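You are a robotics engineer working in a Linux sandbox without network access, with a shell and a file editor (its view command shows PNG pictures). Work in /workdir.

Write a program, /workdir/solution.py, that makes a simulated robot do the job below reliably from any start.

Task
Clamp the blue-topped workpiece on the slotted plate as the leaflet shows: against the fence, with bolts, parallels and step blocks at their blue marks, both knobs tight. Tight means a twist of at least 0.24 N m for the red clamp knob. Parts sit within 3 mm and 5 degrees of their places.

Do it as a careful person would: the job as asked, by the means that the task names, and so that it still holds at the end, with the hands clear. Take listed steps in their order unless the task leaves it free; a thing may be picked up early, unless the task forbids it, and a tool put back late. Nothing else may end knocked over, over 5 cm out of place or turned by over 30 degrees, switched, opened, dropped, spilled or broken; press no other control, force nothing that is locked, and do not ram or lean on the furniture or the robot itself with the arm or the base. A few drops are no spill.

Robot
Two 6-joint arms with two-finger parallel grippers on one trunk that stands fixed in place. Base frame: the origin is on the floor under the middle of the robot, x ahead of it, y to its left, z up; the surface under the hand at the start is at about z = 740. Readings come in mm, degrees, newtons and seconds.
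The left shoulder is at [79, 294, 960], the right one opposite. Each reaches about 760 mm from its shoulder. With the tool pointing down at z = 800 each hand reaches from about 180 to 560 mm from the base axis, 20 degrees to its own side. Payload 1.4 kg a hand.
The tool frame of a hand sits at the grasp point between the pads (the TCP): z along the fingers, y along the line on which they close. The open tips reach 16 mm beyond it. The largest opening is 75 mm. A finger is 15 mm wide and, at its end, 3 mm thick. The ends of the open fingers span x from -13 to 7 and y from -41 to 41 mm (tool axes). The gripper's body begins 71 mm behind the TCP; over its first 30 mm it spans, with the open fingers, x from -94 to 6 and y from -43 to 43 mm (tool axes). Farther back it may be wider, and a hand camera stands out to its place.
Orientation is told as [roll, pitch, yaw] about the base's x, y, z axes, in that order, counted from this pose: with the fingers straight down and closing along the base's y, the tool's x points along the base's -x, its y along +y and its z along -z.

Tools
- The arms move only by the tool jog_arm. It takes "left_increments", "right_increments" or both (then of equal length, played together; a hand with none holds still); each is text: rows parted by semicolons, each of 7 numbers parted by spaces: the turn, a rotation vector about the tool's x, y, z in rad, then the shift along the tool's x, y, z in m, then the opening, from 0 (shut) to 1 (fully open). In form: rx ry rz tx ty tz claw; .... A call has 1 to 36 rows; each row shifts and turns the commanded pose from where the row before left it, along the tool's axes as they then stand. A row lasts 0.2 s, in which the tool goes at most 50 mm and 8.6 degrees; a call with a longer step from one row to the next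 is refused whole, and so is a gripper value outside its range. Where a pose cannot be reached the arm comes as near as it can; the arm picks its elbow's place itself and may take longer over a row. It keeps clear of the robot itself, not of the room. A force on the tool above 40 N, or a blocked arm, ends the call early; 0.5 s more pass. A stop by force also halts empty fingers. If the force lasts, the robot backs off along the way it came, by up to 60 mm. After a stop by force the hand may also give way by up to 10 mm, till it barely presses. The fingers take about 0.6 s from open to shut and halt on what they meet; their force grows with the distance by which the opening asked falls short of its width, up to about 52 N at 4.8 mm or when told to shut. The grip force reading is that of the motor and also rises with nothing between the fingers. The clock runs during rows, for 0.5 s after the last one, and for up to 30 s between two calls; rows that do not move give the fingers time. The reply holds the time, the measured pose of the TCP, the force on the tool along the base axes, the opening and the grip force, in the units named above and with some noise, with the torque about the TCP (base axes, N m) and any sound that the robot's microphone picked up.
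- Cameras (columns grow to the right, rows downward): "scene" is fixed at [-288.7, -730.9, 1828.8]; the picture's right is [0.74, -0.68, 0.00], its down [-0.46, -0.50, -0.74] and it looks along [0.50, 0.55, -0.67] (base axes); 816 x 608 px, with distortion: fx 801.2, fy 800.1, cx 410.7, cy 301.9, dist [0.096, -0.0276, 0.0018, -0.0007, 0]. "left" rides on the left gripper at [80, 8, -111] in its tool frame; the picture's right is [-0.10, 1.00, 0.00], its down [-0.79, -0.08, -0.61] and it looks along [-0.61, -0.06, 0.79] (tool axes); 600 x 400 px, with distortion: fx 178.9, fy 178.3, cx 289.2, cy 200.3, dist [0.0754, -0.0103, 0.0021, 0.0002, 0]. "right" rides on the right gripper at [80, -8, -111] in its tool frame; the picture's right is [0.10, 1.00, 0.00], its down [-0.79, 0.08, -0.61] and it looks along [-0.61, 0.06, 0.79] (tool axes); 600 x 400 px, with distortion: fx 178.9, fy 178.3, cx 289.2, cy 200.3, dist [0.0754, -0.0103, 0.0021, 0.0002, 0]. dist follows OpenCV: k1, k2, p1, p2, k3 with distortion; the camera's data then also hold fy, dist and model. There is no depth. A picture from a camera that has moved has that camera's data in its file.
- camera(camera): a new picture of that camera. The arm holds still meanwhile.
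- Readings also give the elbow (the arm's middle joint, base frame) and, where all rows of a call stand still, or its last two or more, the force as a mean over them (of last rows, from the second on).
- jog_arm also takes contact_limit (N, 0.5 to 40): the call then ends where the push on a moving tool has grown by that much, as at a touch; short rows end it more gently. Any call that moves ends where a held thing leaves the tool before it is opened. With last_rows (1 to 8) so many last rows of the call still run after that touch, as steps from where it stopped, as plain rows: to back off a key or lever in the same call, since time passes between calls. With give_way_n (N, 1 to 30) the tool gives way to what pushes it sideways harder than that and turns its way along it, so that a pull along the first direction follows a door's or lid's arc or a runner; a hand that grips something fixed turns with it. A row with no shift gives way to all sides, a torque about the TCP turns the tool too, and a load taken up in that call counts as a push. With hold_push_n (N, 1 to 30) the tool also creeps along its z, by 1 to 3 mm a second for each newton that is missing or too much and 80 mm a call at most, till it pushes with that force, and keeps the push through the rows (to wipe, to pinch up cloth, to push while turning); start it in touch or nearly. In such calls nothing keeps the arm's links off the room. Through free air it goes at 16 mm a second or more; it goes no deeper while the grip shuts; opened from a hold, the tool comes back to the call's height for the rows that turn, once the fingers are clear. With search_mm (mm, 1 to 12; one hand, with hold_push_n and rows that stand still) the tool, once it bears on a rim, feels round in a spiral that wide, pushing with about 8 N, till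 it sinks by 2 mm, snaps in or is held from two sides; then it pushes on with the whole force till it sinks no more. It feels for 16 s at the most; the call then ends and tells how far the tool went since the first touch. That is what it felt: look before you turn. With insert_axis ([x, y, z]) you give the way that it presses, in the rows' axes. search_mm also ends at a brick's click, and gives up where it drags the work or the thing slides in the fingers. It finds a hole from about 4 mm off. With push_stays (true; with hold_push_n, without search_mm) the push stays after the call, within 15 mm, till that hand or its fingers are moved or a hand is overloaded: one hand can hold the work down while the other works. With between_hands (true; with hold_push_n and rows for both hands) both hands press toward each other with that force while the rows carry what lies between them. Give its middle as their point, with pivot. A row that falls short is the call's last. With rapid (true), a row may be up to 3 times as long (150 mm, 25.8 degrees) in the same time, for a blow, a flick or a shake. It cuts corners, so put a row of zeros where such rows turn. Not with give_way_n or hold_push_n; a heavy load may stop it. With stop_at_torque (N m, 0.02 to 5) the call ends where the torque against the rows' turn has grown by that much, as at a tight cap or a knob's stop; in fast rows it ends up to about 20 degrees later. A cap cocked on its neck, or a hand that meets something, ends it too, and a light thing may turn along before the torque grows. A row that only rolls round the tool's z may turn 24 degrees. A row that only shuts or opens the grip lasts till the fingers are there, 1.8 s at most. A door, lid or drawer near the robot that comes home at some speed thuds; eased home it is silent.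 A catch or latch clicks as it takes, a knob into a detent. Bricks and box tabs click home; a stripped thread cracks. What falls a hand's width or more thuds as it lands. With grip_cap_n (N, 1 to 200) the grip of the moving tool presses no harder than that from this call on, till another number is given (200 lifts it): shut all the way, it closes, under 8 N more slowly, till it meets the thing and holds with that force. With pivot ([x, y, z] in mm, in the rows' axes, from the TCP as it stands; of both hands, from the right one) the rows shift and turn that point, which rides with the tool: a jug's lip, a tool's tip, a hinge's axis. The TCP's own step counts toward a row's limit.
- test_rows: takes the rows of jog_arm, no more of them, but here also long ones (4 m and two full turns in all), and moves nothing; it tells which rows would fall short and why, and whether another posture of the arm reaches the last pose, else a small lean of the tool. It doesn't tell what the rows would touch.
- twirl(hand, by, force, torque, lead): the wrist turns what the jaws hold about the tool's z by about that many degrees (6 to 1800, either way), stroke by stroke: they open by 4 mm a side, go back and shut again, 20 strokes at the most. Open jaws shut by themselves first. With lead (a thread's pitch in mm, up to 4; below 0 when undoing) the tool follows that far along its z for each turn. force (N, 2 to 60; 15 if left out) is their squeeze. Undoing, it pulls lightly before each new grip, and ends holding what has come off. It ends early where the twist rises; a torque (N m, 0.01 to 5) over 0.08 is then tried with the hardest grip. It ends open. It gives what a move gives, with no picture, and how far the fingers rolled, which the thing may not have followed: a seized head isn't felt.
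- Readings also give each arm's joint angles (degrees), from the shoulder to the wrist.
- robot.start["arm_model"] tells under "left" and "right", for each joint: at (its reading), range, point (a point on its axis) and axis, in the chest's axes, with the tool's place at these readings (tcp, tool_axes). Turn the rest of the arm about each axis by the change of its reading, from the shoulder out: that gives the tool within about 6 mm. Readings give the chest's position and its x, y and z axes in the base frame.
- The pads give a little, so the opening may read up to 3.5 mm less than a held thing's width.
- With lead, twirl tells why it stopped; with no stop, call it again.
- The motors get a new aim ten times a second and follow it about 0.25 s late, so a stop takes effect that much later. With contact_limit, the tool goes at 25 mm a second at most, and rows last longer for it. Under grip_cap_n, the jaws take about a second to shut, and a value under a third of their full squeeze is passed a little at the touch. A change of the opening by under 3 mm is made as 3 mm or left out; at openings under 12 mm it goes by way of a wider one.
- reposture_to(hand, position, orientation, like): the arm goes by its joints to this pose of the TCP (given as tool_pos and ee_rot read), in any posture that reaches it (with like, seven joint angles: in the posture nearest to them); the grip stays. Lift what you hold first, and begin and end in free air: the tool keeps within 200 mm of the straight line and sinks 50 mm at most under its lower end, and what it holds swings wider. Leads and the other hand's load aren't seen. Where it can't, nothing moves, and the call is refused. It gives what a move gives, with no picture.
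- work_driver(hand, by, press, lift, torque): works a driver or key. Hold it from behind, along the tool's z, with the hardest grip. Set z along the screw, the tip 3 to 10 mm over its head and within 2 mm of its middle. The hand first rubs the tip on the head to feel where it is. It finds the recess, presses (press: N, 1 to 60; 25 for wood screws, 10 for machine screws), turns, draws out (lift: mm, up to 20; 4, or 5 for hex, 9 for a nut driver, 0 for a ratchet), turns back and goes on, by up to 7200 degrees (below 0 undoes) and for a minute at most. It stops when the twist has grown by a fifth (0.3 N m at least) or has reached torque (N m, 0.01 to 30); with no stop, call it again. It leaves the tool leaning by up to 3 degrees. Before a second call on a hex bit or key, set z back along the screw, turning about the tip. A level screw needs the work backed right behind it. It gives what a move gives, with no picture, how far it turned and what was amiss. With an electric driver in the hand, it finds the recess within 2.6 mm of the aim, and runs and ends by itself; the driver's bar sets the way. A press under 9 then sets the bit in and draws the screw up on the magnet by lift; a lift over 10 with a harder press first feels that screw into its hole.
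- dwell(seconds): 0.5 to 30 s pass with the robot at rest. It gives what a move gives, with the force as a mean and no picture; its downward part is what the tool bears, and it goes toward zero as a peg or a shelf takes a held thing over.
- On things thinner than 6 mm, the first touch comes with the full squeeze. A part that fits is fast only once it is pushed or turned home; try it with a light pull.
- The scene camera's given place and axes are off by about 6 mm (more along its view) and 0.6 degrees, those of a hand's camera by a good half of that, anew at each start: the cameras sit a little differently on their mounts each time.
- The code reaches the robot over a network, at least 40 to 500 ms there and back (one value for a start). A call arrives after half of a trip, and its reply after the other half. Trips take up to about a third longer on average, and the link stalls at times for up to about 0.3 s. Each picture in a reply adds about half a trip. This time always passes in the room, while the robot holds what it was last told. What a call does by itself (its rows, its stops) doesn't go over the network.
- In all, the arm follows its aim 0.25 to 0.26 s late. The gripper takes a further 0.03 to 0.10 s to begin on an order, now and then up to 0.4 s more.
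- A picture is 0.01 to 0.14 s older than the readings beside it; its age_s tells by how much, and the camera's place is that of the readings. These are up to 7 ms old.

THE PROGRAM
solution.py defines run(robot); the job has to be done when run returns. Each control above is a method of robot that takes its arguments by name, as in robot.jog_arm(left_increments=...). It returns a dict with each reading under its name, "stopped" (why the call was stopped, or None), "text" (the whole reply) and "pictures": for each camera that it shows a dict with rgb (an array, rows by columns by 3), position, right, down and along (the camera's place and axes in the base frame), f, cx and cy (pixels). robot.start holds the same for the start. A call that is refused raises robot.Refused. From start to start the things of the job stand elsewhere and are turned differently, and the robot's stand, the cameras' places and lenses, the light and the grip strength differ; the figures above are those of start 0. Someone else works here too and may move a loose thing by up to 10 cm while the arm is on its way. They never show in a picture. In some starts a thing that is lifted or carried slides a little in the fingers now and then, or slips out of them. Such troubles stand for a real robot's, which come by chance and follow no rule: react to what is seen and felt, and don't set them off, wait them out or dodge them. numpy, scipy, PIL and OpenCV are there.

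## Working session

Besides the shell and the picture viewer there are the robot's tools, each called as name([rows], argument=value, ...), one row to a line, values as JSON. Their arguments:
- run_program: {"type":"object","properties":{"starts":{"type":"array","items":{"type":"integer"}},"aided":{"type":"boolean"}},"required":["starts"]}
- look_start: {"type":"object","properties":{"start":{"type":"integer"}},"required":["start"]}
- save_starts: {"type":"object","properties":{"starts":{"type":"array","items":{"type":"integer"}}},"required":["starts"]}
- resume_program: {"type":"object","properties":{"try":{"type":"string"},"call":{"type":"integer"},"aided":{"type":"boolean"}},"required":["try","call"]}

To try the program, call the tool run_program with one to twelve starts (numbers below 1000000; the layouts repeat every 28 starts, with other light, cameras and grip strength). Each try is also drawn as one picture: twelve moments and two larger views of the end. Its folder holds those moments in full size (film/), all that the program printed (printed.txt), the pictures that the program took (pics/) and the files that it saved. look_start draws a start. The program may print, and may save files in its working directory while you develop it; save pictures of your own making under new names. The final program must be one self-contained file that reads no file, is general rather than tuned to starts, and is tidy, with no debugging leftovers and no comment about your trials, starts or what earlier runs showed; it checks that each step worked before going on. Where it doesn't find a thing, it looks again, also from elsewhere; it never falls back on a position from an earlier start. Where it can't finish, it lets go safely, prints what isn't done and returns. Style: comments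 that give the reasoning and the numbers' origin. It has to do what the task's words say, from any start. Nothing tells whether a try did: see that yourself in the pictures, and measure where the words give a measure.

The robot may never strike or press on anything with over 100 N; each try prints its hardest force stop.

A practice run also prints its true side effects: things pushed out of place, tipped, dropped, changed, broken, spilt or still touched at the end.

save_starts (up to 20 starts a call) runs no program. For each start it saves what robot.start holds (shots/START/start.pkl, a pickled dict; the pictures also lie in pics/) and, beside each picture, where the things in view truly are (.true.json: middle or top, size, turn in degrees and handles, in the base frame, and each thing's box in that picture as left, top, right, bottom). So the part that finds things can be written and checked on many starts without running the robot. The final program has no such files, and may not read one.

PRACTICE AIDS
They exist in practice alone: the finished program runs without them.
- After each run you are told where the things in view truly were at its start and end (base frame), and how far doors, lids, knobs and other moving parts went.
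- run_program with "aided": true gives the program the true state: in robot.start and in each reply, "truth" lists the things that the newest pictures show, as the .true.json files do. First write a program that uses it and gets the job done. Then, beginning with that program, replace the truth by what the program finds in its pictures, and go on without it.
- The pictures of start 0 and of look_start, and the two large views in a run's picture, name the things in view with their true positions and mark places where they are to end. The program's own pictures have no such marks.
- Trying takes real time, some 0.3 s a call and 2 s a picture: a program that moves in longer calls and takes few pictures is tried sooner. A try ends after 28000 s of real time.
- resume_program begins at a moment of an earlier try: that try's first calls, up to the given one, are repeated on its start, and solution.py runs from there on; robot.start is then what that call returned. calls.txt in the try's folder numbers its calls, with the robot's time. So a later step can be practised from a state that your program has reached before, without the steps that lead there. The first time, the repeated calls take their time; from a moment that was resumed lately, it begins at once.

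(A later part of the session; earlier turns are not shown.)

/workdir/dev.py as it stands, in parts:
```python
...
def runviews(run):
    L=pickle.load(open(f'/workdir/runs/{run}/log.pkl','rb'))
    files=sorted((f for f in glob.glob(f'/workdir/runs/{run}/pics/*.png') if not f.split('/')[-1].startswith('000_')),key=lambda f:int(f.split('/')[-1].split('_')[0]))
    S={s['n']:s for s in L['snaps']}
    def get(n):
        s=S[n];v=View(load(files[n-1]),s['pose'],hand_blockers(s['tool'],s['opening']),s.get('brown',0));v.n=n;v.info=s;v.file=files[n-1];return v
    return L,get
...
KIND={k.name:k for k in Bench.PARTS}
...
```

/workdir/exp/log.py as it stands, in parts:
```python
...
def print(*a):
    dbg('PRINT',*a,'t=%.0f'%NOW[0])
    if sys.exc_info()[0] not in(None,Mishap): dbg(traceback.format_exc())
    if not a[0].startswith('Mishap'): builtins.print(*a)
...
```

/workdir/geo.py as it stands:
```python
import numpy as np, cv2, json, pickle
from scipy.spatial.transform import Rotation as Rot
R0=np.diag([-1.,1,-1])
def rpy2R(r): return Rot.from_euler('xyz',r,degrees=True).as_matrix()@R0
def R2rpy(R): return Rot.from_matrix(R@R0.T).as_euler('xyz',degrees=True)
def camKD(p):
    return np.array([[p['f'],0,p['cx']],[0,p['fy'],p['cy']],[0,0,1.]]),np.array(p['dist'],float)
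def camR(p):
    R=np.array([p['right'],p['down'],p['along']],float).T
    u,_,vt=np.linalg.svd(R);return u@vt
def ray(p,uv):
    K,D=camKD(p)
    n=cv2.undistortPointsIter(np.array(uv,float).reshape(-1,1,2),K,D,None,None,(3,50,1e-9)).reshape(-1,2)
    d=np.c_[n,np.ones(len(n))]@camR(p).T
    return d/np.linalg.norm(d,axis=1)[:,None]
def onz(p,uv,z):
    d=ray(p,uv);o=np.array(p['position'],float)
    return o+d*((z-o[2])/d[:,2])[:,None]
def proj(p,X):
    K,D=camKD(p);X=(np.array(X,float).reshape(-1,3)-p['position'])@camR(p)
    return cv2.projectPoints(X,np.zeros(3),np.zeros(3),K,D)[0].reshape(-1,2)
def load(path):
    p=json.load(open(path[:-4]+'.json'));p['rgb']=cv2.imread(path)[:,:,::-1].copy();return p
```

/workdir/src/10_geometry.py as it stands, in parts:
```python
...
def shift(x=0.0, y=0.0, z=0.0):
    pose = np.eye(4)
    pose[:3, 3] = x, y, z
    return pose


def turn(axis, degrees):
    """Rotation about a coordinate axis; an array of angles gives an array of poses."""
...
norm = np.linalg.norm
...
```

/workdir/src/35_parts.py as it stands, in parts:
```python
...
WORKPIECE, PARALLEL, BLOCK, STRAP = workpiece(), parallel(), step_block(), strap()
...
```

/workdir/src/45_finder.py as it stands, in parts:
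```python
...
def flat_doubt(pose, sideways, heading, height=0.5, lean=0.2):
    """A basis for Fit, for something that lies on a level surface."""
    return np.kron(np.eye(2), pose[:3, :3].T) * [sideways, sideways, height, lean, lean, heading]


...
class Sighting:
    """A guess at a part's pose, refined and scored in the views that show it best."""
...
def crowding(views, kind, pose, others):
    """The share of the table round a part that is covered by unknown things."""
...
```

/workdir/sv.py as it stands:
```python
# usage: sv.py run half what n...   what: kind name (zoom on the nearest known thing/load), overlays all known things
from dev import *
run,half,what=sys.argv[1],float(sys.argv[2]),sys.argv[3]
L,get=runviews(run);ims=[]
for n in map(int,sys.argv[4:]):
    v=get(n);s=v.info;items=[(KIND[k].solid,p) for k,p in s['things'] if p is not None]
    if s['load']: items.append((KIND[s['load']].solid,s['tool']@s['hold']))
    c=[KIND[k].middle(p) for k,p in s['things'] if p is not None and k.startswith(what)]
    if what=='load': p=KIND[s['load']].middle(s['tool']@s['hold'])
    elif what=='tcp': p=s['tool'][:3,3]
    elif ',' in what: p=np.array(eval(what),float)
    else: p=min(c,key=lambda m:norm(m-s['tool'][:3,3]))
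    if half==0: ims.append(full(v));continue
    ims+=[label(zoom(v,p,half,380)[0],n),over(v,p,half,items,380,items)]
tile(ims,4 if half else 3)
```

View /workdir/tmp/t.png

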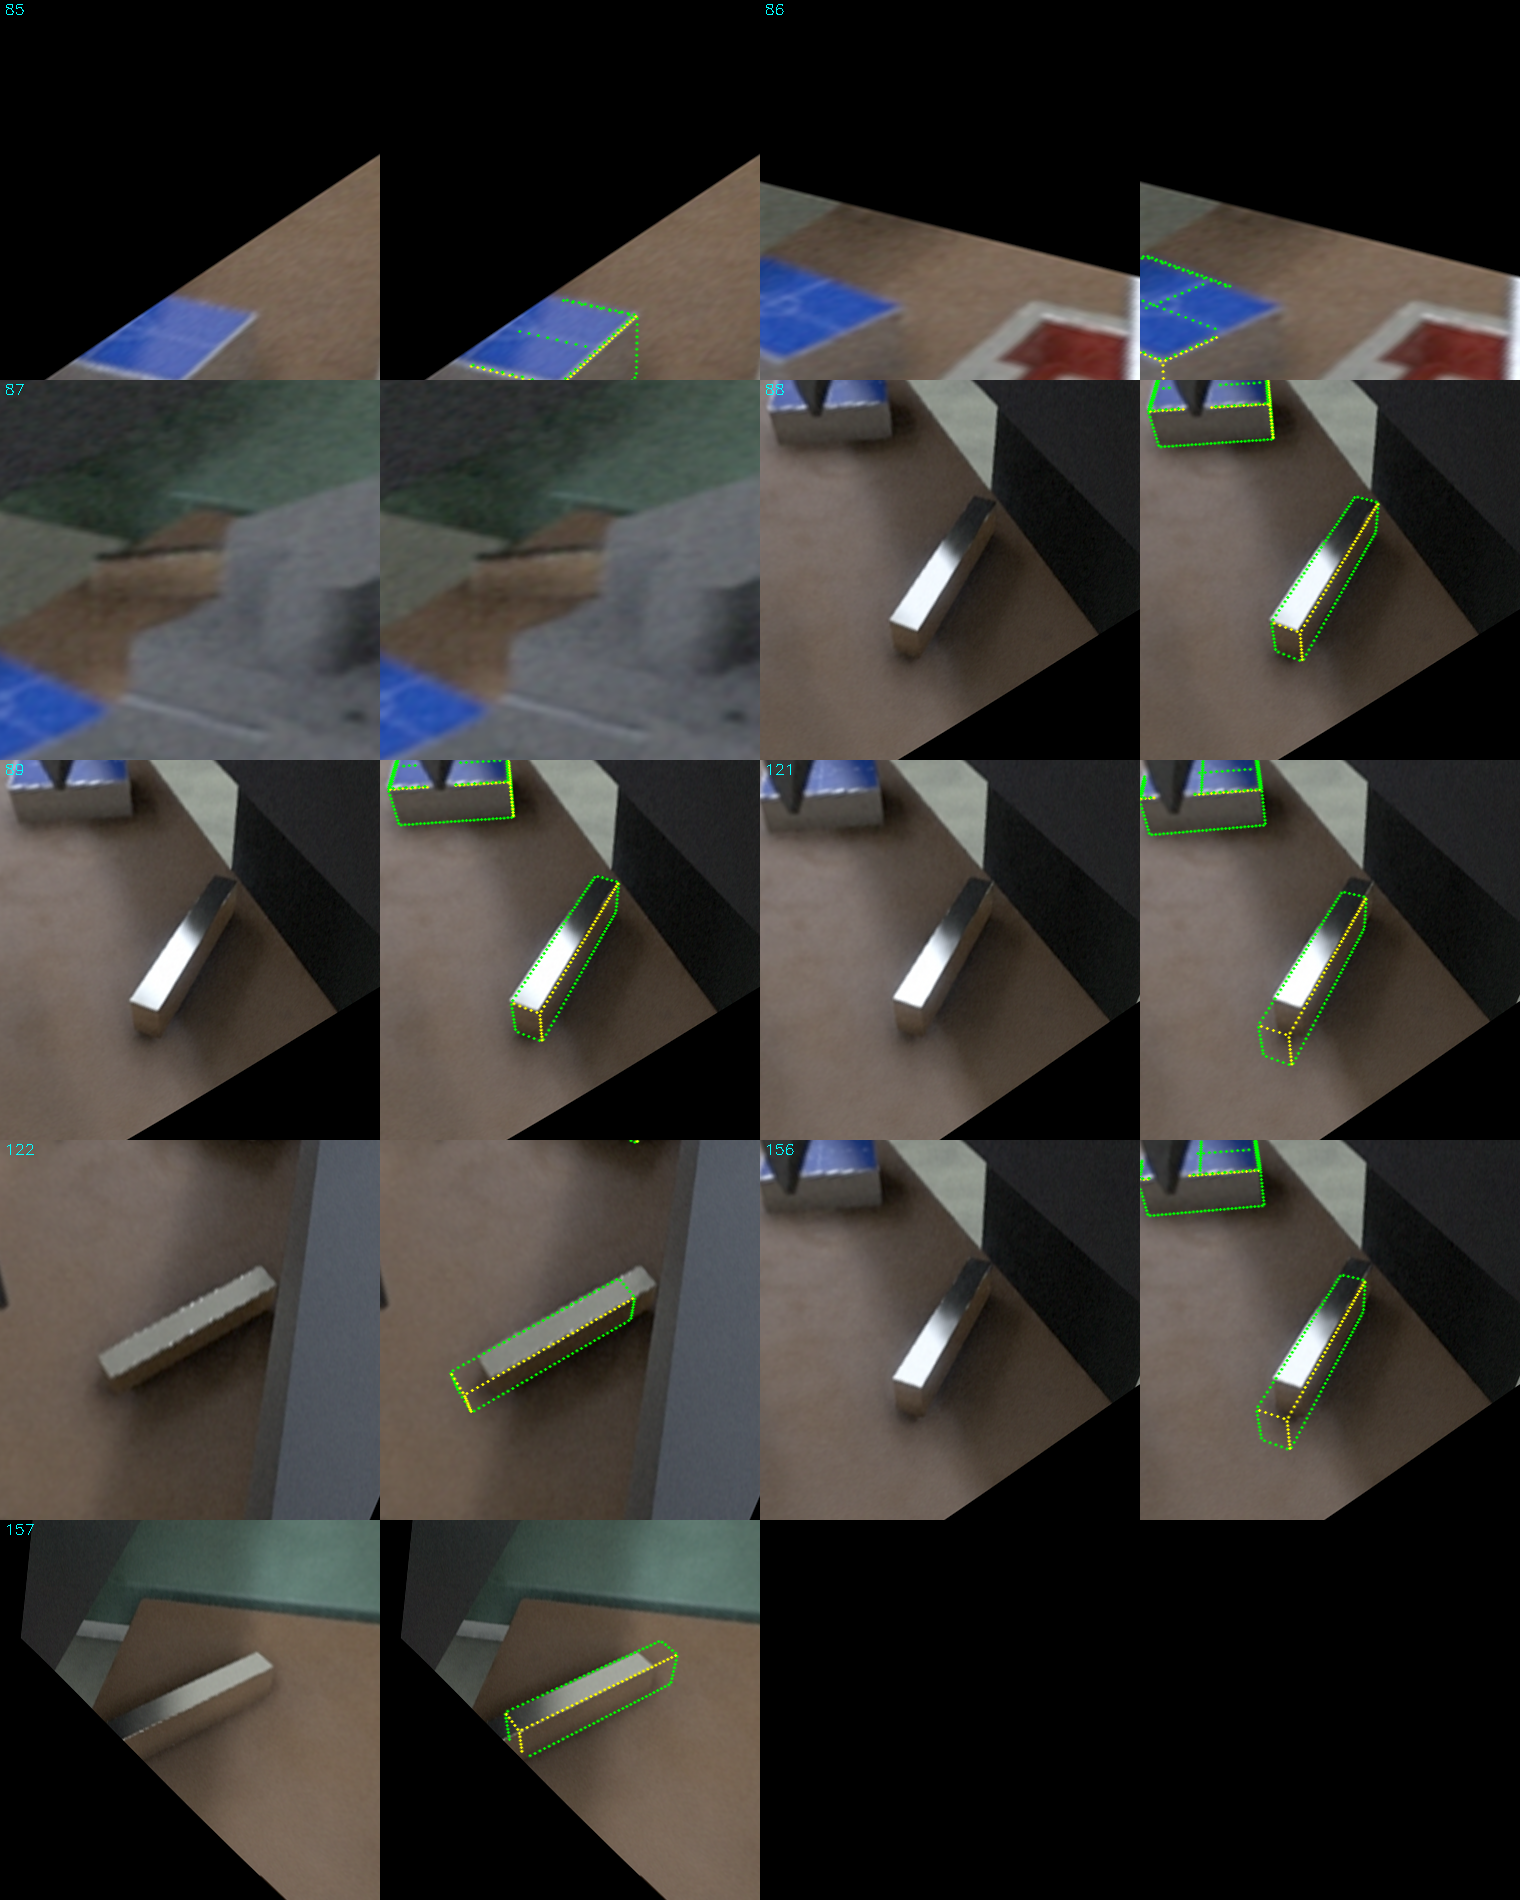

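```bash
cd /workdir; cat src/45_finder.py
```

```text
# ---------------------------------------------------------------- finding things

def level_grid(x, y, cell, height):
    x, y = np.meshgrid(np.arange(*x, cell), np.arange(*y, cell), indexing="ij")
    return np.stack([x, y, np.full(x.shape, height)], -1).astype(float)


def mosaic(views, points, paint, others=()):
    """Mean paint at a sheet of points, the nearer views weighing more, and the total weight."""
    total, weight = np.zeros((2,) + points.shape[:2], np.float32)
    for view in views:
        distance = norm(points - view.eye, axis=-1)
        near = distance[::2, ::2] < 480  # every other cell will do for what is hidden
        near[near] = view.sees(points[::2, ::2][near], others)
        near = cv2.resize(np.uint8(near), distance.shape[::-1], interpolation=cv2.INTER_NEAREST)
        share = near * (200 / distance) ** 2
        total += share * view.painted(points, paint)
        weight += share
    return total / np.maximum(weight, 1e-6), weight


def pattern_poses(image, points, pattern, headings):
    """For each heading the pose where a flat pattern(x, y) best fits the image; best first."""
    cell = points[1, 0, 0] - points[0, 0, 0]
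    sheet = level_grid((-240, 241), (-240, 241), cell, 0)
    found = []
    for heading in headings:
        x, y, _ = np.moveaxis(apply(turn(Z, -heading), sheet), -1, 0)
        match = cv2.filter2D(image, -1, pattern(x, y).astype(np.float32),
                             borderType=cv2.BORDER_CONSTANT)
        best = np.unravel_index(match.argmax(), match.shape)
        found.append((match[best], shift(*points[best]) @ turn(Z, heading)))
    return [pose for _, pose in sorted(found, key=lambda item: -item[0])]


def plate_guesses(view):
    """Likely poses of the plate, from its pattern of red slots and pockets in a bright frame."""
    def pattern(x, y):
        x, y = abs(x), abs(y)
        sunk = (y > LAND_END) | (x < SLOT_HALF) | (abs(x - SLOT_PITCH) < SLOT_HALF)
        return (2.5 * (sunk & (x < RIM_X) & (y < RIM_Y))
                - ((x < RIM_X + RIM_WIDTH) & (y < RIM_Y + RIM_WIDTH)))

    points = level_grid((-260, 300), (-400, 400), 2.5, 0)
    vivid, weight = mosaic([view], points, lambda red, blue, light: abs(red))
    vivid = np.where(weight > 0, vivid - np.median(vivid[weight > 0]), 0).clip(-0.3, 0.3)
    return pattern_poses(vivid, points, pattern, range(-24, 25, 4))[:4]


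def table_brown(views):
    """The table's colour in a camera, from the strip that runs round the plate."""
    points = level_grid((-160, 190), (-200, 300), 8, TABLE).reshape(-1, 3)
    colours = [view.colours(view.project(points[view.sees(points, [(PLATE, np.eye(4))])])[None])[0]
               for view in views]
    return np.median(log_colour(np.vstack(colours)), 0)


def flat_doubt(pose, sideways, heading, height=0.5, lean=0.2):
    """A basis for Fit, for something that lies on a level surface."""
    return np.kron(np.eye(2), pose[:3, :3].T) * [sideways, sideways, height, lean, lean, heading]


def best_fit(views, shape, guesses, basis):
    fits = [Fit(views, shape, guess, basis) for guess in guesses]
    return max(fits, key=lambda fit: fit.support * min(fit.count, 300))


def pale_outline(views, height, margin, headings):
    """The pose of something paler than the table; margin(x, y) is the distance outside its edge."""
    def pattern(x, y):
        distance = margin(x, y)
        return -np.sign(distance) * (abs(distance) < 9)

    points = level_grid((TABLE_FRONT, 300), (TABLE_RIGHT, TABLE_LEFT), 3, height)
    light, weight = mosaic(views, points, lambda red, blue, light: light, [(PLATE, np.eye(4))])
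    seen = (weight > 0).astype(np.float32)
    around = cv2.GaussianBlur(light, (0, 0), 4) / (cv2.GaussianBlur(seen, (0, 0), 4) + 1e-6)
    # Clipping lets a long faint edge count for more than a short glaring one.
    return pattern_poses(seen * (light - around).clip(-0.08, 0.08), points, pattern, headings)[0]


def find_board(views):
    best = pale_outline(views, TABLE + 8, lambda x, y: np.maximum(abs(x) - 150, abs(y) - 62),
                        range(-90, 90, 3)) @ shift(z=-8)
    return best_fit(views, BOARD, best @ turns(2), flat_doubt(best, 3, 1.5))


def find_leaflet(views):
    """The leaflet's pose, from the foot of its 436 mm wide sheet."""
    return pale_outline(views, TABLE, lambda x, y: np.where(x < 15, np.maximum(-x, abs(y) - 218), 99),
                        range(-12, 13))


def stencil(pieces, size):
    """The cells that convex pieces (corners counted in cells from the middle) cover, and a band
    round them."""
    inside = np.zeros((size, size), np.uint8)
    for piece in pieces:
        corners = ((piece + size // 2) * 16).astype(np.int32)
        cv2.fillConvexPoly(inside, cv2.convexHull(corners), 1, shift=4)
    band = cv2.dilate(inside, np.ones((7, 7), np.uint8)) - inside
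    return inside.astype(np.float32), band.astype(np.float32)


def template(inside, band):
    return inside / (inside.sum() + 1) - band / (band.sum() + 1)


class Window:
    """How much of a paint one view shows on a small screen that stands at `centre` and faces it."""

    SIZE = 72

    def __init__(self, view, centre, half, paint, others):
        self.eye, self.centre, self.cell = view.eye, centre, 2 * half / self.SIZE
        self.ahead = unit(centre - view.eye)
        right = unit(np.cross(view.pose[:3, 1], self.ahead))
        self.axes = np.array([right, np.cross(self.ahead, right)])
        steps = (np.indices((self.SIZE,) * 2)[::-1].transpose(1, 2, 0) - self.SIZE // 2) * self.cell
        points = centre + steps @ self.axes
        # Only what is well in front of the screen can hide the part.
        nearer = points[::2, ::2].reshape(-1, 3)
        nearer = nearer + 0.4 * half * unit(view.eye - nearer)
        coarse = view.sees(nearer, others).reshape(self.SIZE // 2, -1)
        self.open = np.kron(coarse, np.ones((2, 2))).astype(np.float32)
        self.paint = view.painted(points, paint)

    def silhouette(self, pieces, pose):
        rays = [apply(pose, piece) - self.eye for piece in pieces]
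        scale = norm(self.centre - self.eye) / self.cell
        return stencil([scale * r @ self.axes.T / (r @ self.ahead)[:, None] for r in rays], self.SIZE)

    def contrast(self, pieces, pose):
        """Paint inside the silhouette less paint around it, and the share that is in sight."""
        inside, band = self.silhouette(pieces, pose)
        seen = [(area * self.open).sum() + 1 for area in (inside, band)]
        means = [(area * self.open * self.paint).sum() / n for area, n in zip((inside, band), seen)]
        return means[0] - means[1], (seen[0] - 1) / (inside.sum() + 1)

    def slide(self, pieces, pose):
        """The best contrast within 10 cells of the pose, and the pose moved there on its level."""
        image = np.pad(self.open * (self.paint - 0.3), 10)
        match = cv2.matchTemplate(image, template(*self.silhouette(pieces, pose)), cv2.TM_CCORR)
        _, score, _, best = cv2.minMaxLoc(match)
        ray = self.centre - self.eye + (np.array(best) - 10) * self.cell @ self.axes
        moved = self.eye + ray * (self.centre - self.eye)[2] / min(ray[2], -1) - self.centre
        return score, shift(*moved) @ pose


class Sighting:
    """A guess at a part's pose, refined and scored in the views that show it best."""

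    def __init__(self, views, kind, guess, basis, others, odds=0.0):
        self.views = views = closest_views(views, kind.middle(guess), others)
        # The guess may be turned about the part's middle rather than about its foot.
        swing = np.cross(kind.solid.middle, np.radians(basis[3:]), axisb=0, axisc=0)
        self.fit = Fit(views, kind.solid, guess, basis + np.vstack([swing, 0 * swing]), others)
        self.kind, self.pose, self.middle = kind, self.fit.pose, kind.middle(self.fit.pose)
        self.contrast = paint_contrast(views, kind.patch(self.pose), kind.paint, self.pose, others)
        if kind.shiny:
            self.contrast += 0.5 * paint_contrast(views, kind.shiny, bright_steel, self.pose, others)
        # Most parts stand upright, so other attitudes must be clearly better to win; most of all
        # one that leans with nothing known to lean on, or whose sides hardly show.
        if kind.levelled(self.pose)[1] > 6:
            gap = min(solid.distance(apply(inv(pose) @ self.pose, kind.skin)).min() for solid, pose in others)
            odds -= (0.1 if gap < 6 else 0.19) + 0.12 * (kind.painted is None)
        elif (self.pose @ kind.symmetry)[:, Z, Z].max() < 0.9:
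            odds -= 0.08
        self.score = self.contrast + self.fit.support + odds


def closest_views(views, point, others, count=3):
    around = point + 8 * np.vstack([np.eye(3), -np.eye(2, 3)])
    ranked = sorted((norm(view.eye - point) / view.sees(around, others).mean().clip(1e-3), i)
                    for i, view in enumerate(views))
    return [views[i] for cost, i in ranked[:count] if cost < min(600, 2.2 * ranked[0][0])]


def paint_contrast(views, patch, paint, pose, others):
    corners = apply(pose, np.vstack(patch))
    half = 1.2 * norm(corners - corners.mean(0), axis=1).max() + 6
    results = [Window(view, corners.mean(0), half, paint, others).contrast(patch, pose)
               for view in views]
    return sum(c * share for c, share in results) / max(sum(share for _, share in results), 0.6)


def crowding(views, kind, pose, others):
    """The share of the table round a part that is covered by unknown things."""
    reach = kind.solid.radius + 14
    points = level_grid((-reach, reach), (-reach, reach), 3, TABLE) + kind.middle(pose) * [1, 1, 0]
    gap = norm(points[:, :, None, :2] - apply(pose, kind.skin)[::3, :2], axis=-1).min(-1)
    covered, weight = mosaic(views, points, not_table, [*others, (kind.solid, pose)])
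    ring = (gap > 5) & (gap < 14) & (weight > 0)
    return (covered[ring].sum() + 5) / (ring.sum() + 25)


def paint_spots(views, paint, patch, attitudes, points, others, count):
    """Places on a sheet of points where the paint looks like the patch does from above."""
    image, weight = mosaic(views, points, paint, others)
    image = np.where(weight > 0, image, 0.3).astype(np.float32)
    cell = points[1, 0, 0] - points[0, 0, 0]
    outlines = [[apply(pose, piece)[:, 1::-1] / cell for piece in patch] for pose in attitudes]
    match = np.max([cv2.filter2D(image, -1, template(*stencil(o, 45))) for o in outlines], 0)
    # Tall parts smear when views are merged, so a plain blot of their size counts as well.
    width = np.ptp(np.vstack(outlines[0]), axis=0).min()
    match += cv2.GaussianBlur(image, (0, 0), width / 3) - cv2.GaussianBlur(image, (0, 0), 1.5 * width)
    peak = (match >= cv2.dilate(match, np.ones((15, 15), np.uint8))) & (match > 0.2)
    peak &= cv2.erode(np.uint8(weight > 0), np.ones((3, 3), np.uint8)) > 0
    return points[peak][np.argsort(-match[peak])[:count]]


def pose_guesses(views, kind, ground, others, spots):
    """Poses on the sheet of points `ground` whose silhouettes fit the kind's paint; best first."""
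    guesses = []
    for rest in kind.rests:
        patch = kind.patch(rest)
        offset = apply(rest, np.vstack(patch)).mean(0)
        alike = (rest @ kind.symmetry @ inv(rest))[:, 2, 2] > 0.99
        attitudes = turn(Z, np.arange(0, 360 / alike.sum(), 9)) @ shift(*-offset) @ rest
        sheet = ground + [0, 0, offset[2]]
        for spot in paint_spots(views, kind.paint, patch, attitudes, sheet, others, spots):
            for view in closest_views(views, spot, others, 1):
                window = Window(view, spot, 1.2 * kind.solid.radius + 8, kind.paint, others)
                slid = [window.slide(patch, pose) for pose in shift(*spot) @ attitudes]
                scores, poses = map(np.array, zip(*slid))
                scores *= (scores >= np.roll(scores, 1)) & (scores >= np.roll(scores, -1))
                for i in np.argsort(-scores)[:min(2, (scores > 0.25).sum())]:
                    near = closest_views(views, kind.middle(poses[i]), others)
                    guesses.append((paint_contrast(near, patch, kind.paint, poses[i], others), poses[i]))
    return [pose for _, pose in sorted(guesses, key=lambda guess: -guess[0])]


def edge_field(image, grain):
    """The edges in an image, as complex numbers of size 0 to 1. Their angles are doubled, so it
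    does not matter which side is the brighter."""
    down, across = np.gradient(cv2.GaussianBlur(image, (0, 0), 0.8))
    field = (down + 1j * across) ** 2
    return field / (abs(field) + grain ** 2)


def parallels_on_plate(views, centre, half, others, expected):
    """Sightings of a parallel on the plate, whose colour it shares, by its edges alone. Along the
    slots or at their ends it is not sought, for there the lands and the rim would pass for one."""
    guesses, views = [], closest_views(views, centre * [1, 1, 0], others)
    for rest in PARALLEL.rests:
        top = apply(rest, PARALLEL.patch(rest)[0])
        sheet = level_grid((-90, 90), (18 - LAND_END, LAND_END - 18), 1, top[0, Z])
        field = np.zeros(sheet.shape[:2], complex)
        for view in views:
            seen = view.sees(sheet.reshape(-1, 3), others).reshape(field.shape)
            field += seen * edge_field(view.painted(sheet, lambda red, blue, light: light), 0.015)
        for heading in turn(Z, np.arange(30, 151, 3)):
            rim = edge_field(stencil([apply(heading, top)[:, 1::-1]], 81)[0], 0.2)
            match = sum(cv2.filter2D(part(field), -1, part(rim)) for part in (np.real, np.imag))
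            match *= (norm((sheet - centre)[..., :2], axis=-1) < half + 20) & on_plate(sheet)
            best = np.unravel_index(match.argmax(), match.shape)
            guesses += [(match[best], shift(*sheet[best][:2]) @ heading @ rest)] * int(match[best] > 0)
    poses = [pose for pose in expected if on_plate(PARALLEL.middle(pose))]
    for _, pose in sorted(guesses, key=lambda guess: -guess[0]):
        poses += [pose] * (len(poses) < 5 and not PARALLEL.matches(pose, poses))
    found = [Sighting(views, PARALLEL, pose, flat_doubt(pose, 2.5, 3), others) for pose in poses]
    # A true one has a support of 0.45 to 0.8. One that stands also half fits as if it lay.
    for s in found:
        s.score = 2 * s.fit.support + 0.15 * min(PARALLEL.matches(s.pose, expected), 1)
        s.score -= 0.2 if abs(s.pose[Z, Z]) > 0.9 else 0.5
    return [s for s in found if abs(s.middle[Y]) < LAND_END - 14]


def find(views, kind, ground, others, spots, expected=(), seats=()):
    """Sightings of parts of a kind, each at a place of its own; the best first.

    `expected` are poses from earlier sightings, `seats` those that a socket or peg prescribes.
    """
    guesses = [*expected, *pose_guesses(views, kind, ground, others, spots)[:6 + spots]]
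    found = [Sighting(views, kind, pose, flat_doubt(pose, 2.5, 4, 2), others) for pose in guesses]
    for pose in [s.pose for s in sorted(found, key=lambda s: -s.score)[:4]]:
        # A part may also lean on something, or lie higher.
        free = Sighting(views, kind, pose, flat_doubt(pose, 3, 4, 4, 9), others)
        level, lean = kind.levelled(free.pose)
        found += [Sighting(views, kind, level, flat_doubt(level, 2, 2, 2), others)] + [free] * int(lean > 6)
        # A knob's silhouette hardly tells which way its lobes point.
        if kind is KNOB:
            found += [Sighting(views, kind, turned, flat_doubt(turned, 2.5, 4, 2), others)
                      for turned in pose @ turn(Z, [-15, 15] if abs(pose[Z, Z]) > 0.99 else [22.5])]
    found += [Sighting(views, kind, pose, flat_doubt(pose, 1.5, 1, 1), others, 0.25) for pose in seats]
    apart = []
    for sighting in sorted(found, key=lambda sighting: -sighting.score):
        if all(norm(sighting.middle - other.middle) > 16 for other in apart):
            apart.append(sighting)
    return apart
```

```bash
cd /workdir; export OMP_NUM_THREADS=1; cat t_state.py; grep -n -A14 "def ground" src/60_bench.py; cat > tmp/a.py <<'E'
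from dev import *
L,get=runviews('048_start188')
for ns in ([88,89],[121,122],[156,157]):
    V=[get(n) for n in ns];s=V[0].info
    others=[(KIND[k].solid,p) for k,p in s['things'] if p is not None and norm(p[:2,3]-[-159,266])>30]
    pose=shift(-159,266,-30)@turn(Z,44)
    S=Sighting(V,PARALLEL,pose,flat_doubt(pose,2.5,4,2),others)
    print(ns,S.contrast,S.fit.support,S.score,crowding(V,PARALLEL,S.pose,others),S.middle)
E
python - < tmp/a.py; awk '/STEP parallel 1/{f=1} /STEP workpiece/{f=0} f' runs/048_start193/dbg.txt | grep -vE "^     (load|grip|settle)|^    snap|   wind|!! send" | cut -c1-210 | head -90
```

```text
from dev import *
import types
src=open('/workdir/exp/log.py').read()
FIX=dict(plate=PLATE,board=BOARD,leaflet=LEAFLET,beam=BEAM,tall=TALL_ZONE,lz=LEAFLET_ZONE);CALLS=[0]
exec(src[src.index('def load_state'):src.index('_do=Job.do')])
def job_at(run,check,snap=None):
    d=pickle.load(open('/workdir/shots/0/start.pkl','rb'));job=Job(types.SimpleNamespace(start=d))
    load_state(job,pickle.load(open(f'/workdir/runs/{run}/check.pkl','rb'))[check])
    if snap:
        L,get=runviews(run)
        for t,(n,p) in zip(job.bench.things,get(snap).info['things']): t.pose=p
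    return job
def tilt(t): return np.degrees(np.arccos(-t[...,2,2]))
86:    def ground(self, centre, half):
87-        """The part of the table within `half` of a point, raised where the board lies, and
88-        where the plate does once anything can have fallen on it."""
89-        first, last = self.cells(centre - half), self.cells(centre + half)
90-        points = self.table[first[0]:last[0] + 1, first[1]:last[1] + 1].copy()
91-        for solid, half_size, top in ((BOARD, (150, 62), TABLE + 8), (PLATE, (70, 142), 0)):
92-            if solid in self.fixtures and (solid is BOARD or self.begun):
93-                local = apply(inv(self.fixtures[solid]), points)[..., :2]
94-                points[(abs(local) < half_size).all(-1), 2] = top
95-        return points
96-
97-    def cells(self, points):
98-        cells = np.rint((points[..., :2] - self.table[0, 0, :2]) / self.CELL).astype(int)
99-        return cells.clip(0, np.subtract(self.litter.shape, 1))
100-
[88, 89] 0.03177757 0.021436625635281658 0.05321419379676924 0.29413312639508926 [-160.44  267.18  -21.99]
[121, 122] -9.662952e-05 0.05988310480202567 0.059786475282777286 0.3975568677558274 [-160.3   266.82  -21.19]
[156, 157] 0.015355395 0.027865629994218256 0.043221025147383116 0.25253311532442685 [-158.6   267.87  -21.95]
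STEP parallel 1
   sightings parallel [103, 104] 0.70+0.42 [-24. 290. -23.] | 0.67+0.40 [-23. 309. -23.]
  inspect parallel (-23.1 309.4 -30.1 yaw -3.5 tilt 0.1) err [ 0.9 10.4 -0.1] yaw 0 cpu 73
 pick parallel left cost 3.8 w 10 tilt 22 q [  0.  46.  91.  45.  68. -95.] hold [ -18.   -0.   31. -115. -115.   23.] to (-12.2 20.0 0.0 yaw 90.0 tilt 0.0)
     sight c=0.42 s=0.72 n=96
   track parallel (-23.0 308.9 -30.1 yaw -3.7 tilt 0.1) moved [ 0.2 -0.5  0.   0.   0.  -0.2] err [ 1.   9.9 -0.1] yaw 0
     sight c=0.33 s=0.69 n=96
   track parallel (-22.8 308.5 -30.1 yaw -3.7 tilt 0.1) moved [ 0.2 -0.4 -0.   0.   0.   0. ] err [ 1.2  9.5 -0.1] yaw 0
   see_load  (-25.8 308.6 20.6 yaw -3.3 tilt 0.5) err [ 0.2 10.6 -0.4] yaw -0
   see_load  (-18.7 21.2 35.4 yaw 90.1 tilt 0.8) err [-9.6  0.2 -0.6] yaw 0 T1
   see_load SLID (-10.2 15.8 13.9 yaw 89.2 tilt 2.2) err [-9.5 -1.1 -8.1] yaw -1 T15
   see_load  (-10.0 16.0 4.6 yaw 89.7 tilt 1.9) err [ -9.2  -0.9 -12.4] yaw -0 T24
   see_load  (-10.3 16.3 4.3 yaw 89.7 tilt 1.8) err [ -9.6  -0.6 -12.7] yaw -0 T24
  approach ->-0.5 (-12.7 19.2 -0.5 yaw 90.0 tilt 1.0) F [-7.3, 6.0, 4.9]
  feel_load (-13.1 18.5 0.6 yaw 89.8 tilt 1.0) err [ -9.2  -0.5 -14.4] yaw -1 T26
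  touch_down off 1.7 (-13.1 18.5 0.6 yaw 89.8 tilt 1.0) aim (-12.2 20.0 0.0 yaw 90.0 tilt 0.0)
   see_load  (-14.0 18.0 1.6 yaw 89.8 tilt 0.4) err [ -9.9  -1.  -13.4] yaw -1 T25
   see_load  (-11.3 18.9 2.2 yaw 90.0 tilt 0.5) err [ -9.3  -1.1 -13.8] yaw -1 T26
  approach ->0.4 (-11.2 18.8 0.4 yaw 90.0 tilt 0.4) F [-10.5, 9.2, 3.4]
  feel_load (-9.0 18.6 0.3 yaw 90.2 tilt 0.4) err [ -8.   -0.4 -15.7] yaw -1 T27
  touch_down off 3.5 (-9.0 18.6 0.3 yaw 90.2 tilt 0.4) aim (-12.2 20.0 0.0 yaw 90.0 tilt 0.0)
   see_load  (-12.9 19.0 2.6 yaw 90.0 tilt 0.6) err [ -7.9  -0.9 -15.4] yaw -1 T26
   see_load  (-11.0 19.1 5.0 yaw 89.9 tilt 0.8) err [ -8.1  -0.8 -15. ] yaw -0 T27
  approach ->-0.1 (-11.9 19.9 -0.1 yaw 90.1 tilt 0.4) F [-2.4, 2.9, 2.7]
  feel_load (-12.6 20.1 0.1 yaw 90.0 tilt 0.3) err [ -8.7  -0.9 -14.9] yaw -1 T26
  touch_down off 0.5 (-12.6 20.1 0.1 yaw 90.0 tilt 0.3) aim (-12.2 20.0 0.0 yaw 90.0 tilt 0.0)
     sight c=-0.52 s=0.60 n=91
PRINT Mishap: a parallel is not where it was expected. t=671
   sightings parallel [120, 121] 0.12+0.37 [-11.  21.   8.] | 0.12+0.37 [-11.  21.   8.]
  inspect parallel None  cpu 78
   sightings parallel [122, 123] 0.05+0.22 [-12.  20.   8.] | 0.06+0.12 [-13.  20.   8.] | 0.00+0.09 [-17.  22.   5.]
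  inspect parallel None  cpu 81
   sightings parallel [124, 125, 126] 0.29+0.13 [ -88. -110.  -22.] | 0.10+0.31 [-9. 27.  8.] | 0.09+0.26 [-3. 31.  5.]
   sightings parallel [127, 128, 129] 0.06+0.29 [-10.  32.   8.]
   sightings parallel [137, 138, 139] 0.55+0.62 [295. 290. -25.] | 0.13+0.23 [-3. 31.  8.] | 0.00+0.13 [-53.  47.   8.] | 0.27+0.07 [323. 351. -24.]
   sightings parallel [140, 141] 0.00+0.00 [295. 290. -26.]
  inspect parallel None  cpu 96
   sightings parallel [152, 153, 154] 0.76+0.32 [  91. -484.  -17.] | 0.38+0.23 [222. 235. -22.] | 0.03+0.31 [-3. 25.  8.] | 0.32+0.18 [ 127. -456.  -24.]
   sightings parallel [155, 156] 0.40+0.27 [  90. -482.  -17.] | 0.72+0.51 [ 142. -489.  -22.]
  inspect parallel None  cpu 104
PRINT Mishap: a parallel was not found. t=883
   sightings parallel [157, 158] 0.13+0.44 [-11.  21.   8.] | 0.13+0.42 [-11.  21.   8.] | 0.09+0.29 [-5. 32.  9.]
  inspect parallel (-11.3 20.8 -0.1 yaw 90.8 tilt 0.0) err [ -7.3  -0.2 -15.1] yaw 1 T26 cpu 106
 pick parallel right cost 3.7 w 10 tilt 30 q [ 35.  42.  93.  19. 103.  30.] hold [ -10.   -0.   29.  110. -110.  -30.] to (-12.2 20.0 0.0 yaw -90.0 tilt 0.0)
     sight c=-0.32 s=0.75 n=90
PRINT Mishap: a parallel is not where it was expected. t=907
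   sightings parallel [160, 161] 0.25+0.37 [-16.  18.   8.] | 0.25+0.37 [-16.  18.   8.] | 0.09+0.33 [-6. 31.  8.]
  inspect parallel None  cpu 110
   sightings parallel [162, 163] -0.17+0.32 [ 3. 23.  8.] | 0.04+0.11 [-17.  18.   8.] | 0.04+0.11 [-17.  18.   8.] | -0.03+0.14 [-11.  24.   5.]
  inspect parallel None  cpu 112
   sightings parallel [164, 165, 166] 0.08+0.28 [-3. 25.  8.] | 0.07+0.28 [-1. 31.  5.] | 0.34+0.29 [ -71. -153.  -18.]
   sightings parallel [167, 168, 169] 0.25+0.37 [-9. 28.  8.] | 0.24+0.35 [-3. 29.  8.] | 0.24+0.32 [-9. 30.  8.]
   sightings parallel [177, 178, 179] 0.56+0.57 [295. 288. -25.] | -0.07+0.42 [-13.  17.   8.] | 0.11+0.29 [-11.  28.   8.] | 0.66+0.26 [230. 229. -24.]
   sightings parallel [180, 181] -0.00+0.07 [297. 284. -12.]
  inspect parallel None  cpu 128
   sightings parallel [192, 193, 194] 0.72+0.33 [  91. -483.  -17.] | 0.36+0.23 [222. 234. -23.] | 0.38+0.16 [ 114. -454.  -21.] | 0.26+0.13 [ 103. -470.  -22.]
   sightings parallel [195, 196] 0.38+0.23 [  91. -482.  -17.] | 0.67+0.30 [ 130. -460.  -18.] | 0.56+0.61 [ 140. -481.   -8.]
  inspect parallel None  cpu 136
PRINT Mishap: a parallel was not found. t=1100
   sightings parallel [197, 198] 0.27+0.36 [-16.  19.   8.] | 0.24+0.29 [-13.  19.   8.] | 0.11+0.31 [-6. 31.  8.]
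  inspect parallel (-15.8 18.6 -0.3 yaw 83.6 tilt 0.0) err [-11.8  -2.4 -15.3] yaw -6 T26 cpu 138
 pick parallel left cost 3.8 w 10 tilt 23 q [ 42.  55.  65.  40. 102.  33.] hold [ -18.   -0.   31. -115. -115.   23.] to (-12.2 20.0 0.0 yaw 90.0 tilt 0.0)
     sight c=-0.33 s=0.70 n=61
   track parallel (-14.7 19.8 -0.3 yaw 86.2 tilt 0.0) moved [ 1.4 -1.   0.   0.  -0.   2.6] err [-10.7  -1.2 -15.3] yaw -4 T26
     sight c=-0.38 s=0.60 n=61
PRINT Mishap: a parallel is not where it was expected. t=1133
   sightings parallel [201, 202] 0.33+0.45 [-21. -20.   8.] | 0.27+0.35 [-16.  19.   8.] | 0.20+0.29 [-11.  19.   9.]
  inspect parallel None  cpu 141
   sightings parallel [203, 204] 0.19+0.23 [-9.  4.  8.] | 0.01+0.14 [-12.  20.   8.] | 0.05+0.14 [-12.  17.   7.]
  inspect parallel None  cpu 144
   sightings parallel [205, 206, 207] 0.03+0.30 [-6. 26.  8.] | 0.35+0.26 [ -71. -153.  -19.]
   sightings parallel [208, 209, 210] 0.25+0.38 [-9. 28.  8.] | 0.25+0.36 [-3. 29.  8.] | 0.26+0.34 [-9. 30.  8.]
   sightings parallel [218, 219, 220] 0.56+0.56 [295. 288. -25.] | 0.39+0.50 [311. 299. -22.] | 0.12+0.30 [-2. 31.  8.] | 0.04+0.28 [-17.  16.   8.]
   sightings parallel [221, 222] -0.02+0.07 [298. 284. -11.]
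  inspect parallel None  cpu 158
   sightings parallel [233, 234, 235] 0.76+0.35 [  94. -483.  -20.] | 0.38+0.20 [223. 235. -23.] | 0.88+0.26 [ 117. -486.  -21.] | 0.36+0.17 [ 122. -453.  -19.]
   sightings parallel [236, 237] 0.74+0.55 [ 142. -491.  -22.] | 0.41+0.54 [ 112. -480.  -28.]
  inspect parallel None  cpu 166
PRINT Mishap: a parallel was not found. t=1339
   sightings parallel [238, 239] 0.22+0.41 [-13.  18.   8.] | 0.21+0.30 [-11.  19.   8.] | 0.10+0.32 [-5. 32.  8.]
  inspect parallel (-12.5 18.2 -0.5 yaw 83.8 tilt 0.0) err [ -8.5  -2.8 -15.5] yaw -6 T26 cpu 168
 pick parallel left cost 5.0 w 10 tilt 38 q [ 45.  47.  86.  15. 112.  32.] hold [  -9.   -0.   32.  106. -106.  -36.] to (-12.2 20.0 0.0 yaw -90.0 tilt 0.0)
     sight c=0.39 s=0.53 n=61
   track parallel (-12.6 18.3 -0.4 yaw 84.0 tilt 0.0) moved [ 0.1  0.1  0.1 -0.  -0.   0.2] err [ -8.6  -2.7 -15.4] yaw -6 T26
     sight c=0.38 s=0.65 n=50
   track parallel (-10.7 18.1 -0.3 yaw 83.9 tilt 0.0) moved [-0.  -2.   0.1  0.   0.  -0.1] err [ -6.7  -2.9 -15.3] yaw -6 T26
   see_load  (-14.1 19.8 32.0 yaw -96.9 tilt 0.9) err [ -7.    0.7 -16. ] yaw 0 T26
   see_load  (-15.8 21.7 37.3 yaw -90.0 tilt 0.6) err [ -7.7  -0.3 -15.7] yaw -0 T26
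   see_load  (-16.4 17.2 3.1 yaw -90.6 tilt 0.2) err [ -7.4   0.2 -15.9] yaw 0 T26
   see_load SLID (-10.0 19.1 7.5 yaw -90.4 tilt 3.1) err [ -6.4  -0.  -12.5] yaw -0 T27
```

```bash
cd /workdir; export OMP_NUM_THREADS=1; python sv.py 048_start193 55 " -24,299,-22" 103 104 105 106 107 ; grep -n -A14 "def parallel" src/35_parts.py; sed -n '/^class Fit/,$p' src/40_vision.py
```

```text
163:def parallel():
164-    over = shift(z=16) @ turn(X, 180)
165-    return Kind("parallel", Solid(box(-5, 5, -35, 35, 0, 16)), steel, None,
166-                np.vstack([turns(2), turns(2) @ over]), [turn(Y, 90)],
167-                [Pinch(ACROSS_X, 10, (-35, 35, 0, 16)), Pinch(ACROSS_Y, 70, (-5, 5, 0, 16)),
168-                 Pinch(shift(z=8) @ ACROSS_Z, 16, (-5, 5, -35, 35))], leans=[turn(Y, 18)])
169-
170-
171-def step_block():
172-    steps = [(9 * i - 22.5, 22.5, 9 * i, 9 * i + 9) for i in range(5)]
173-    slabs = [box(x0, x1, -12.5, 12.5, z0, z1) for x0, x1, z0, z1 in steps]
174-    lengthwise = [Pinch(shift((x0 + x1) / 2) @ ACROSS_X, x1 - x0, (-12.5, 12.5, z0, z1))
175-                  for x0, x1, z0, z1 in steps[2:]]
176-    return Kind("step block", Solid(*slabs), black, slabs, turns(1),
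177-                [turn(X, 90), turn(X, -90), turn(Y, -135)], [Pinch(ACROSS_Y, 25, *steps), *lengthwise],
class Fit:
    """The pose at which a shape's edges lie on those of the pictures.

    The columns of `basis` are the one-sigma twists by which the guess may be off. `support` is
    the share of the outline that found an edge, `count` the number of outline points in sight,
    `merit` the number of all points that found one and `information` the inverse covariance.
    """

    EDGE_NOISE = 0.8  # px; far above the scatter of a point, as neighbours err together

    def __init__(self, views, shape, guess, basis, others=()):
        self.pose, self.support, self.count, self.merit = guess, 0.0, 0, 0.0
        self.information = np.zeros((6, 6))
        step = np.zeros(basis.shape[1])
        rng = np.random.default_rng(0)
        found = Profiles(views, shape, guess, 2, others)
        if len(found.slope) < 8:
            return
        reach = np.percentile(norm(found.slope @ basis, axis=1), 80)
        while reach > 1.0:
            found = Profiles(views, shape, self.pose, min(round(2.5 * reach) + 2, 40), others)
            if len(found.slope) < 8:
                return
            share = reach / np.percentile(norm(found.slope @ basis, axis=1), 80)
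            step += share * found.best_step(basis * share, np.zeros(len(step)), rng)
            self.pose, reach = guess @ twist(basis @ step), reach / 3
        for _ in range(3):
            found = Profiles(views, shape, self.pose, 3, others)
            if len(found.slope) < 8:
                return
            offset, weight = found.peaks()
            slope, change = found.slope @ basis, np.zeros(len(step))
            for scale in (1.5, 1.0, 0.6, 0.5):
                trust = weight / (1 + ((offset - slope @ change) / scale) ** 2) ** 2
                weighted = slope.T * trust / self.EDGE_NOISE ** 2
                change = np.linalg.solve(weighted @ slope + np.eye(len(step)),
                                         weighted @ offset - step)
            step += change
            self.pose = guess @ twist(basis @ step)
        hit = np.sqrt(weight) * np.exp(-((offset - slope @ change) / 0.8) ** 2)
        self.count, self.merit = int(found.outline.sum()), hit.sum()
        self.support = hit[found.outline].sum() / max(self.count, 8)
        self.information = (found.slope.T * trust) @ found.slope / self.EDGE_NOISE ** 2
```

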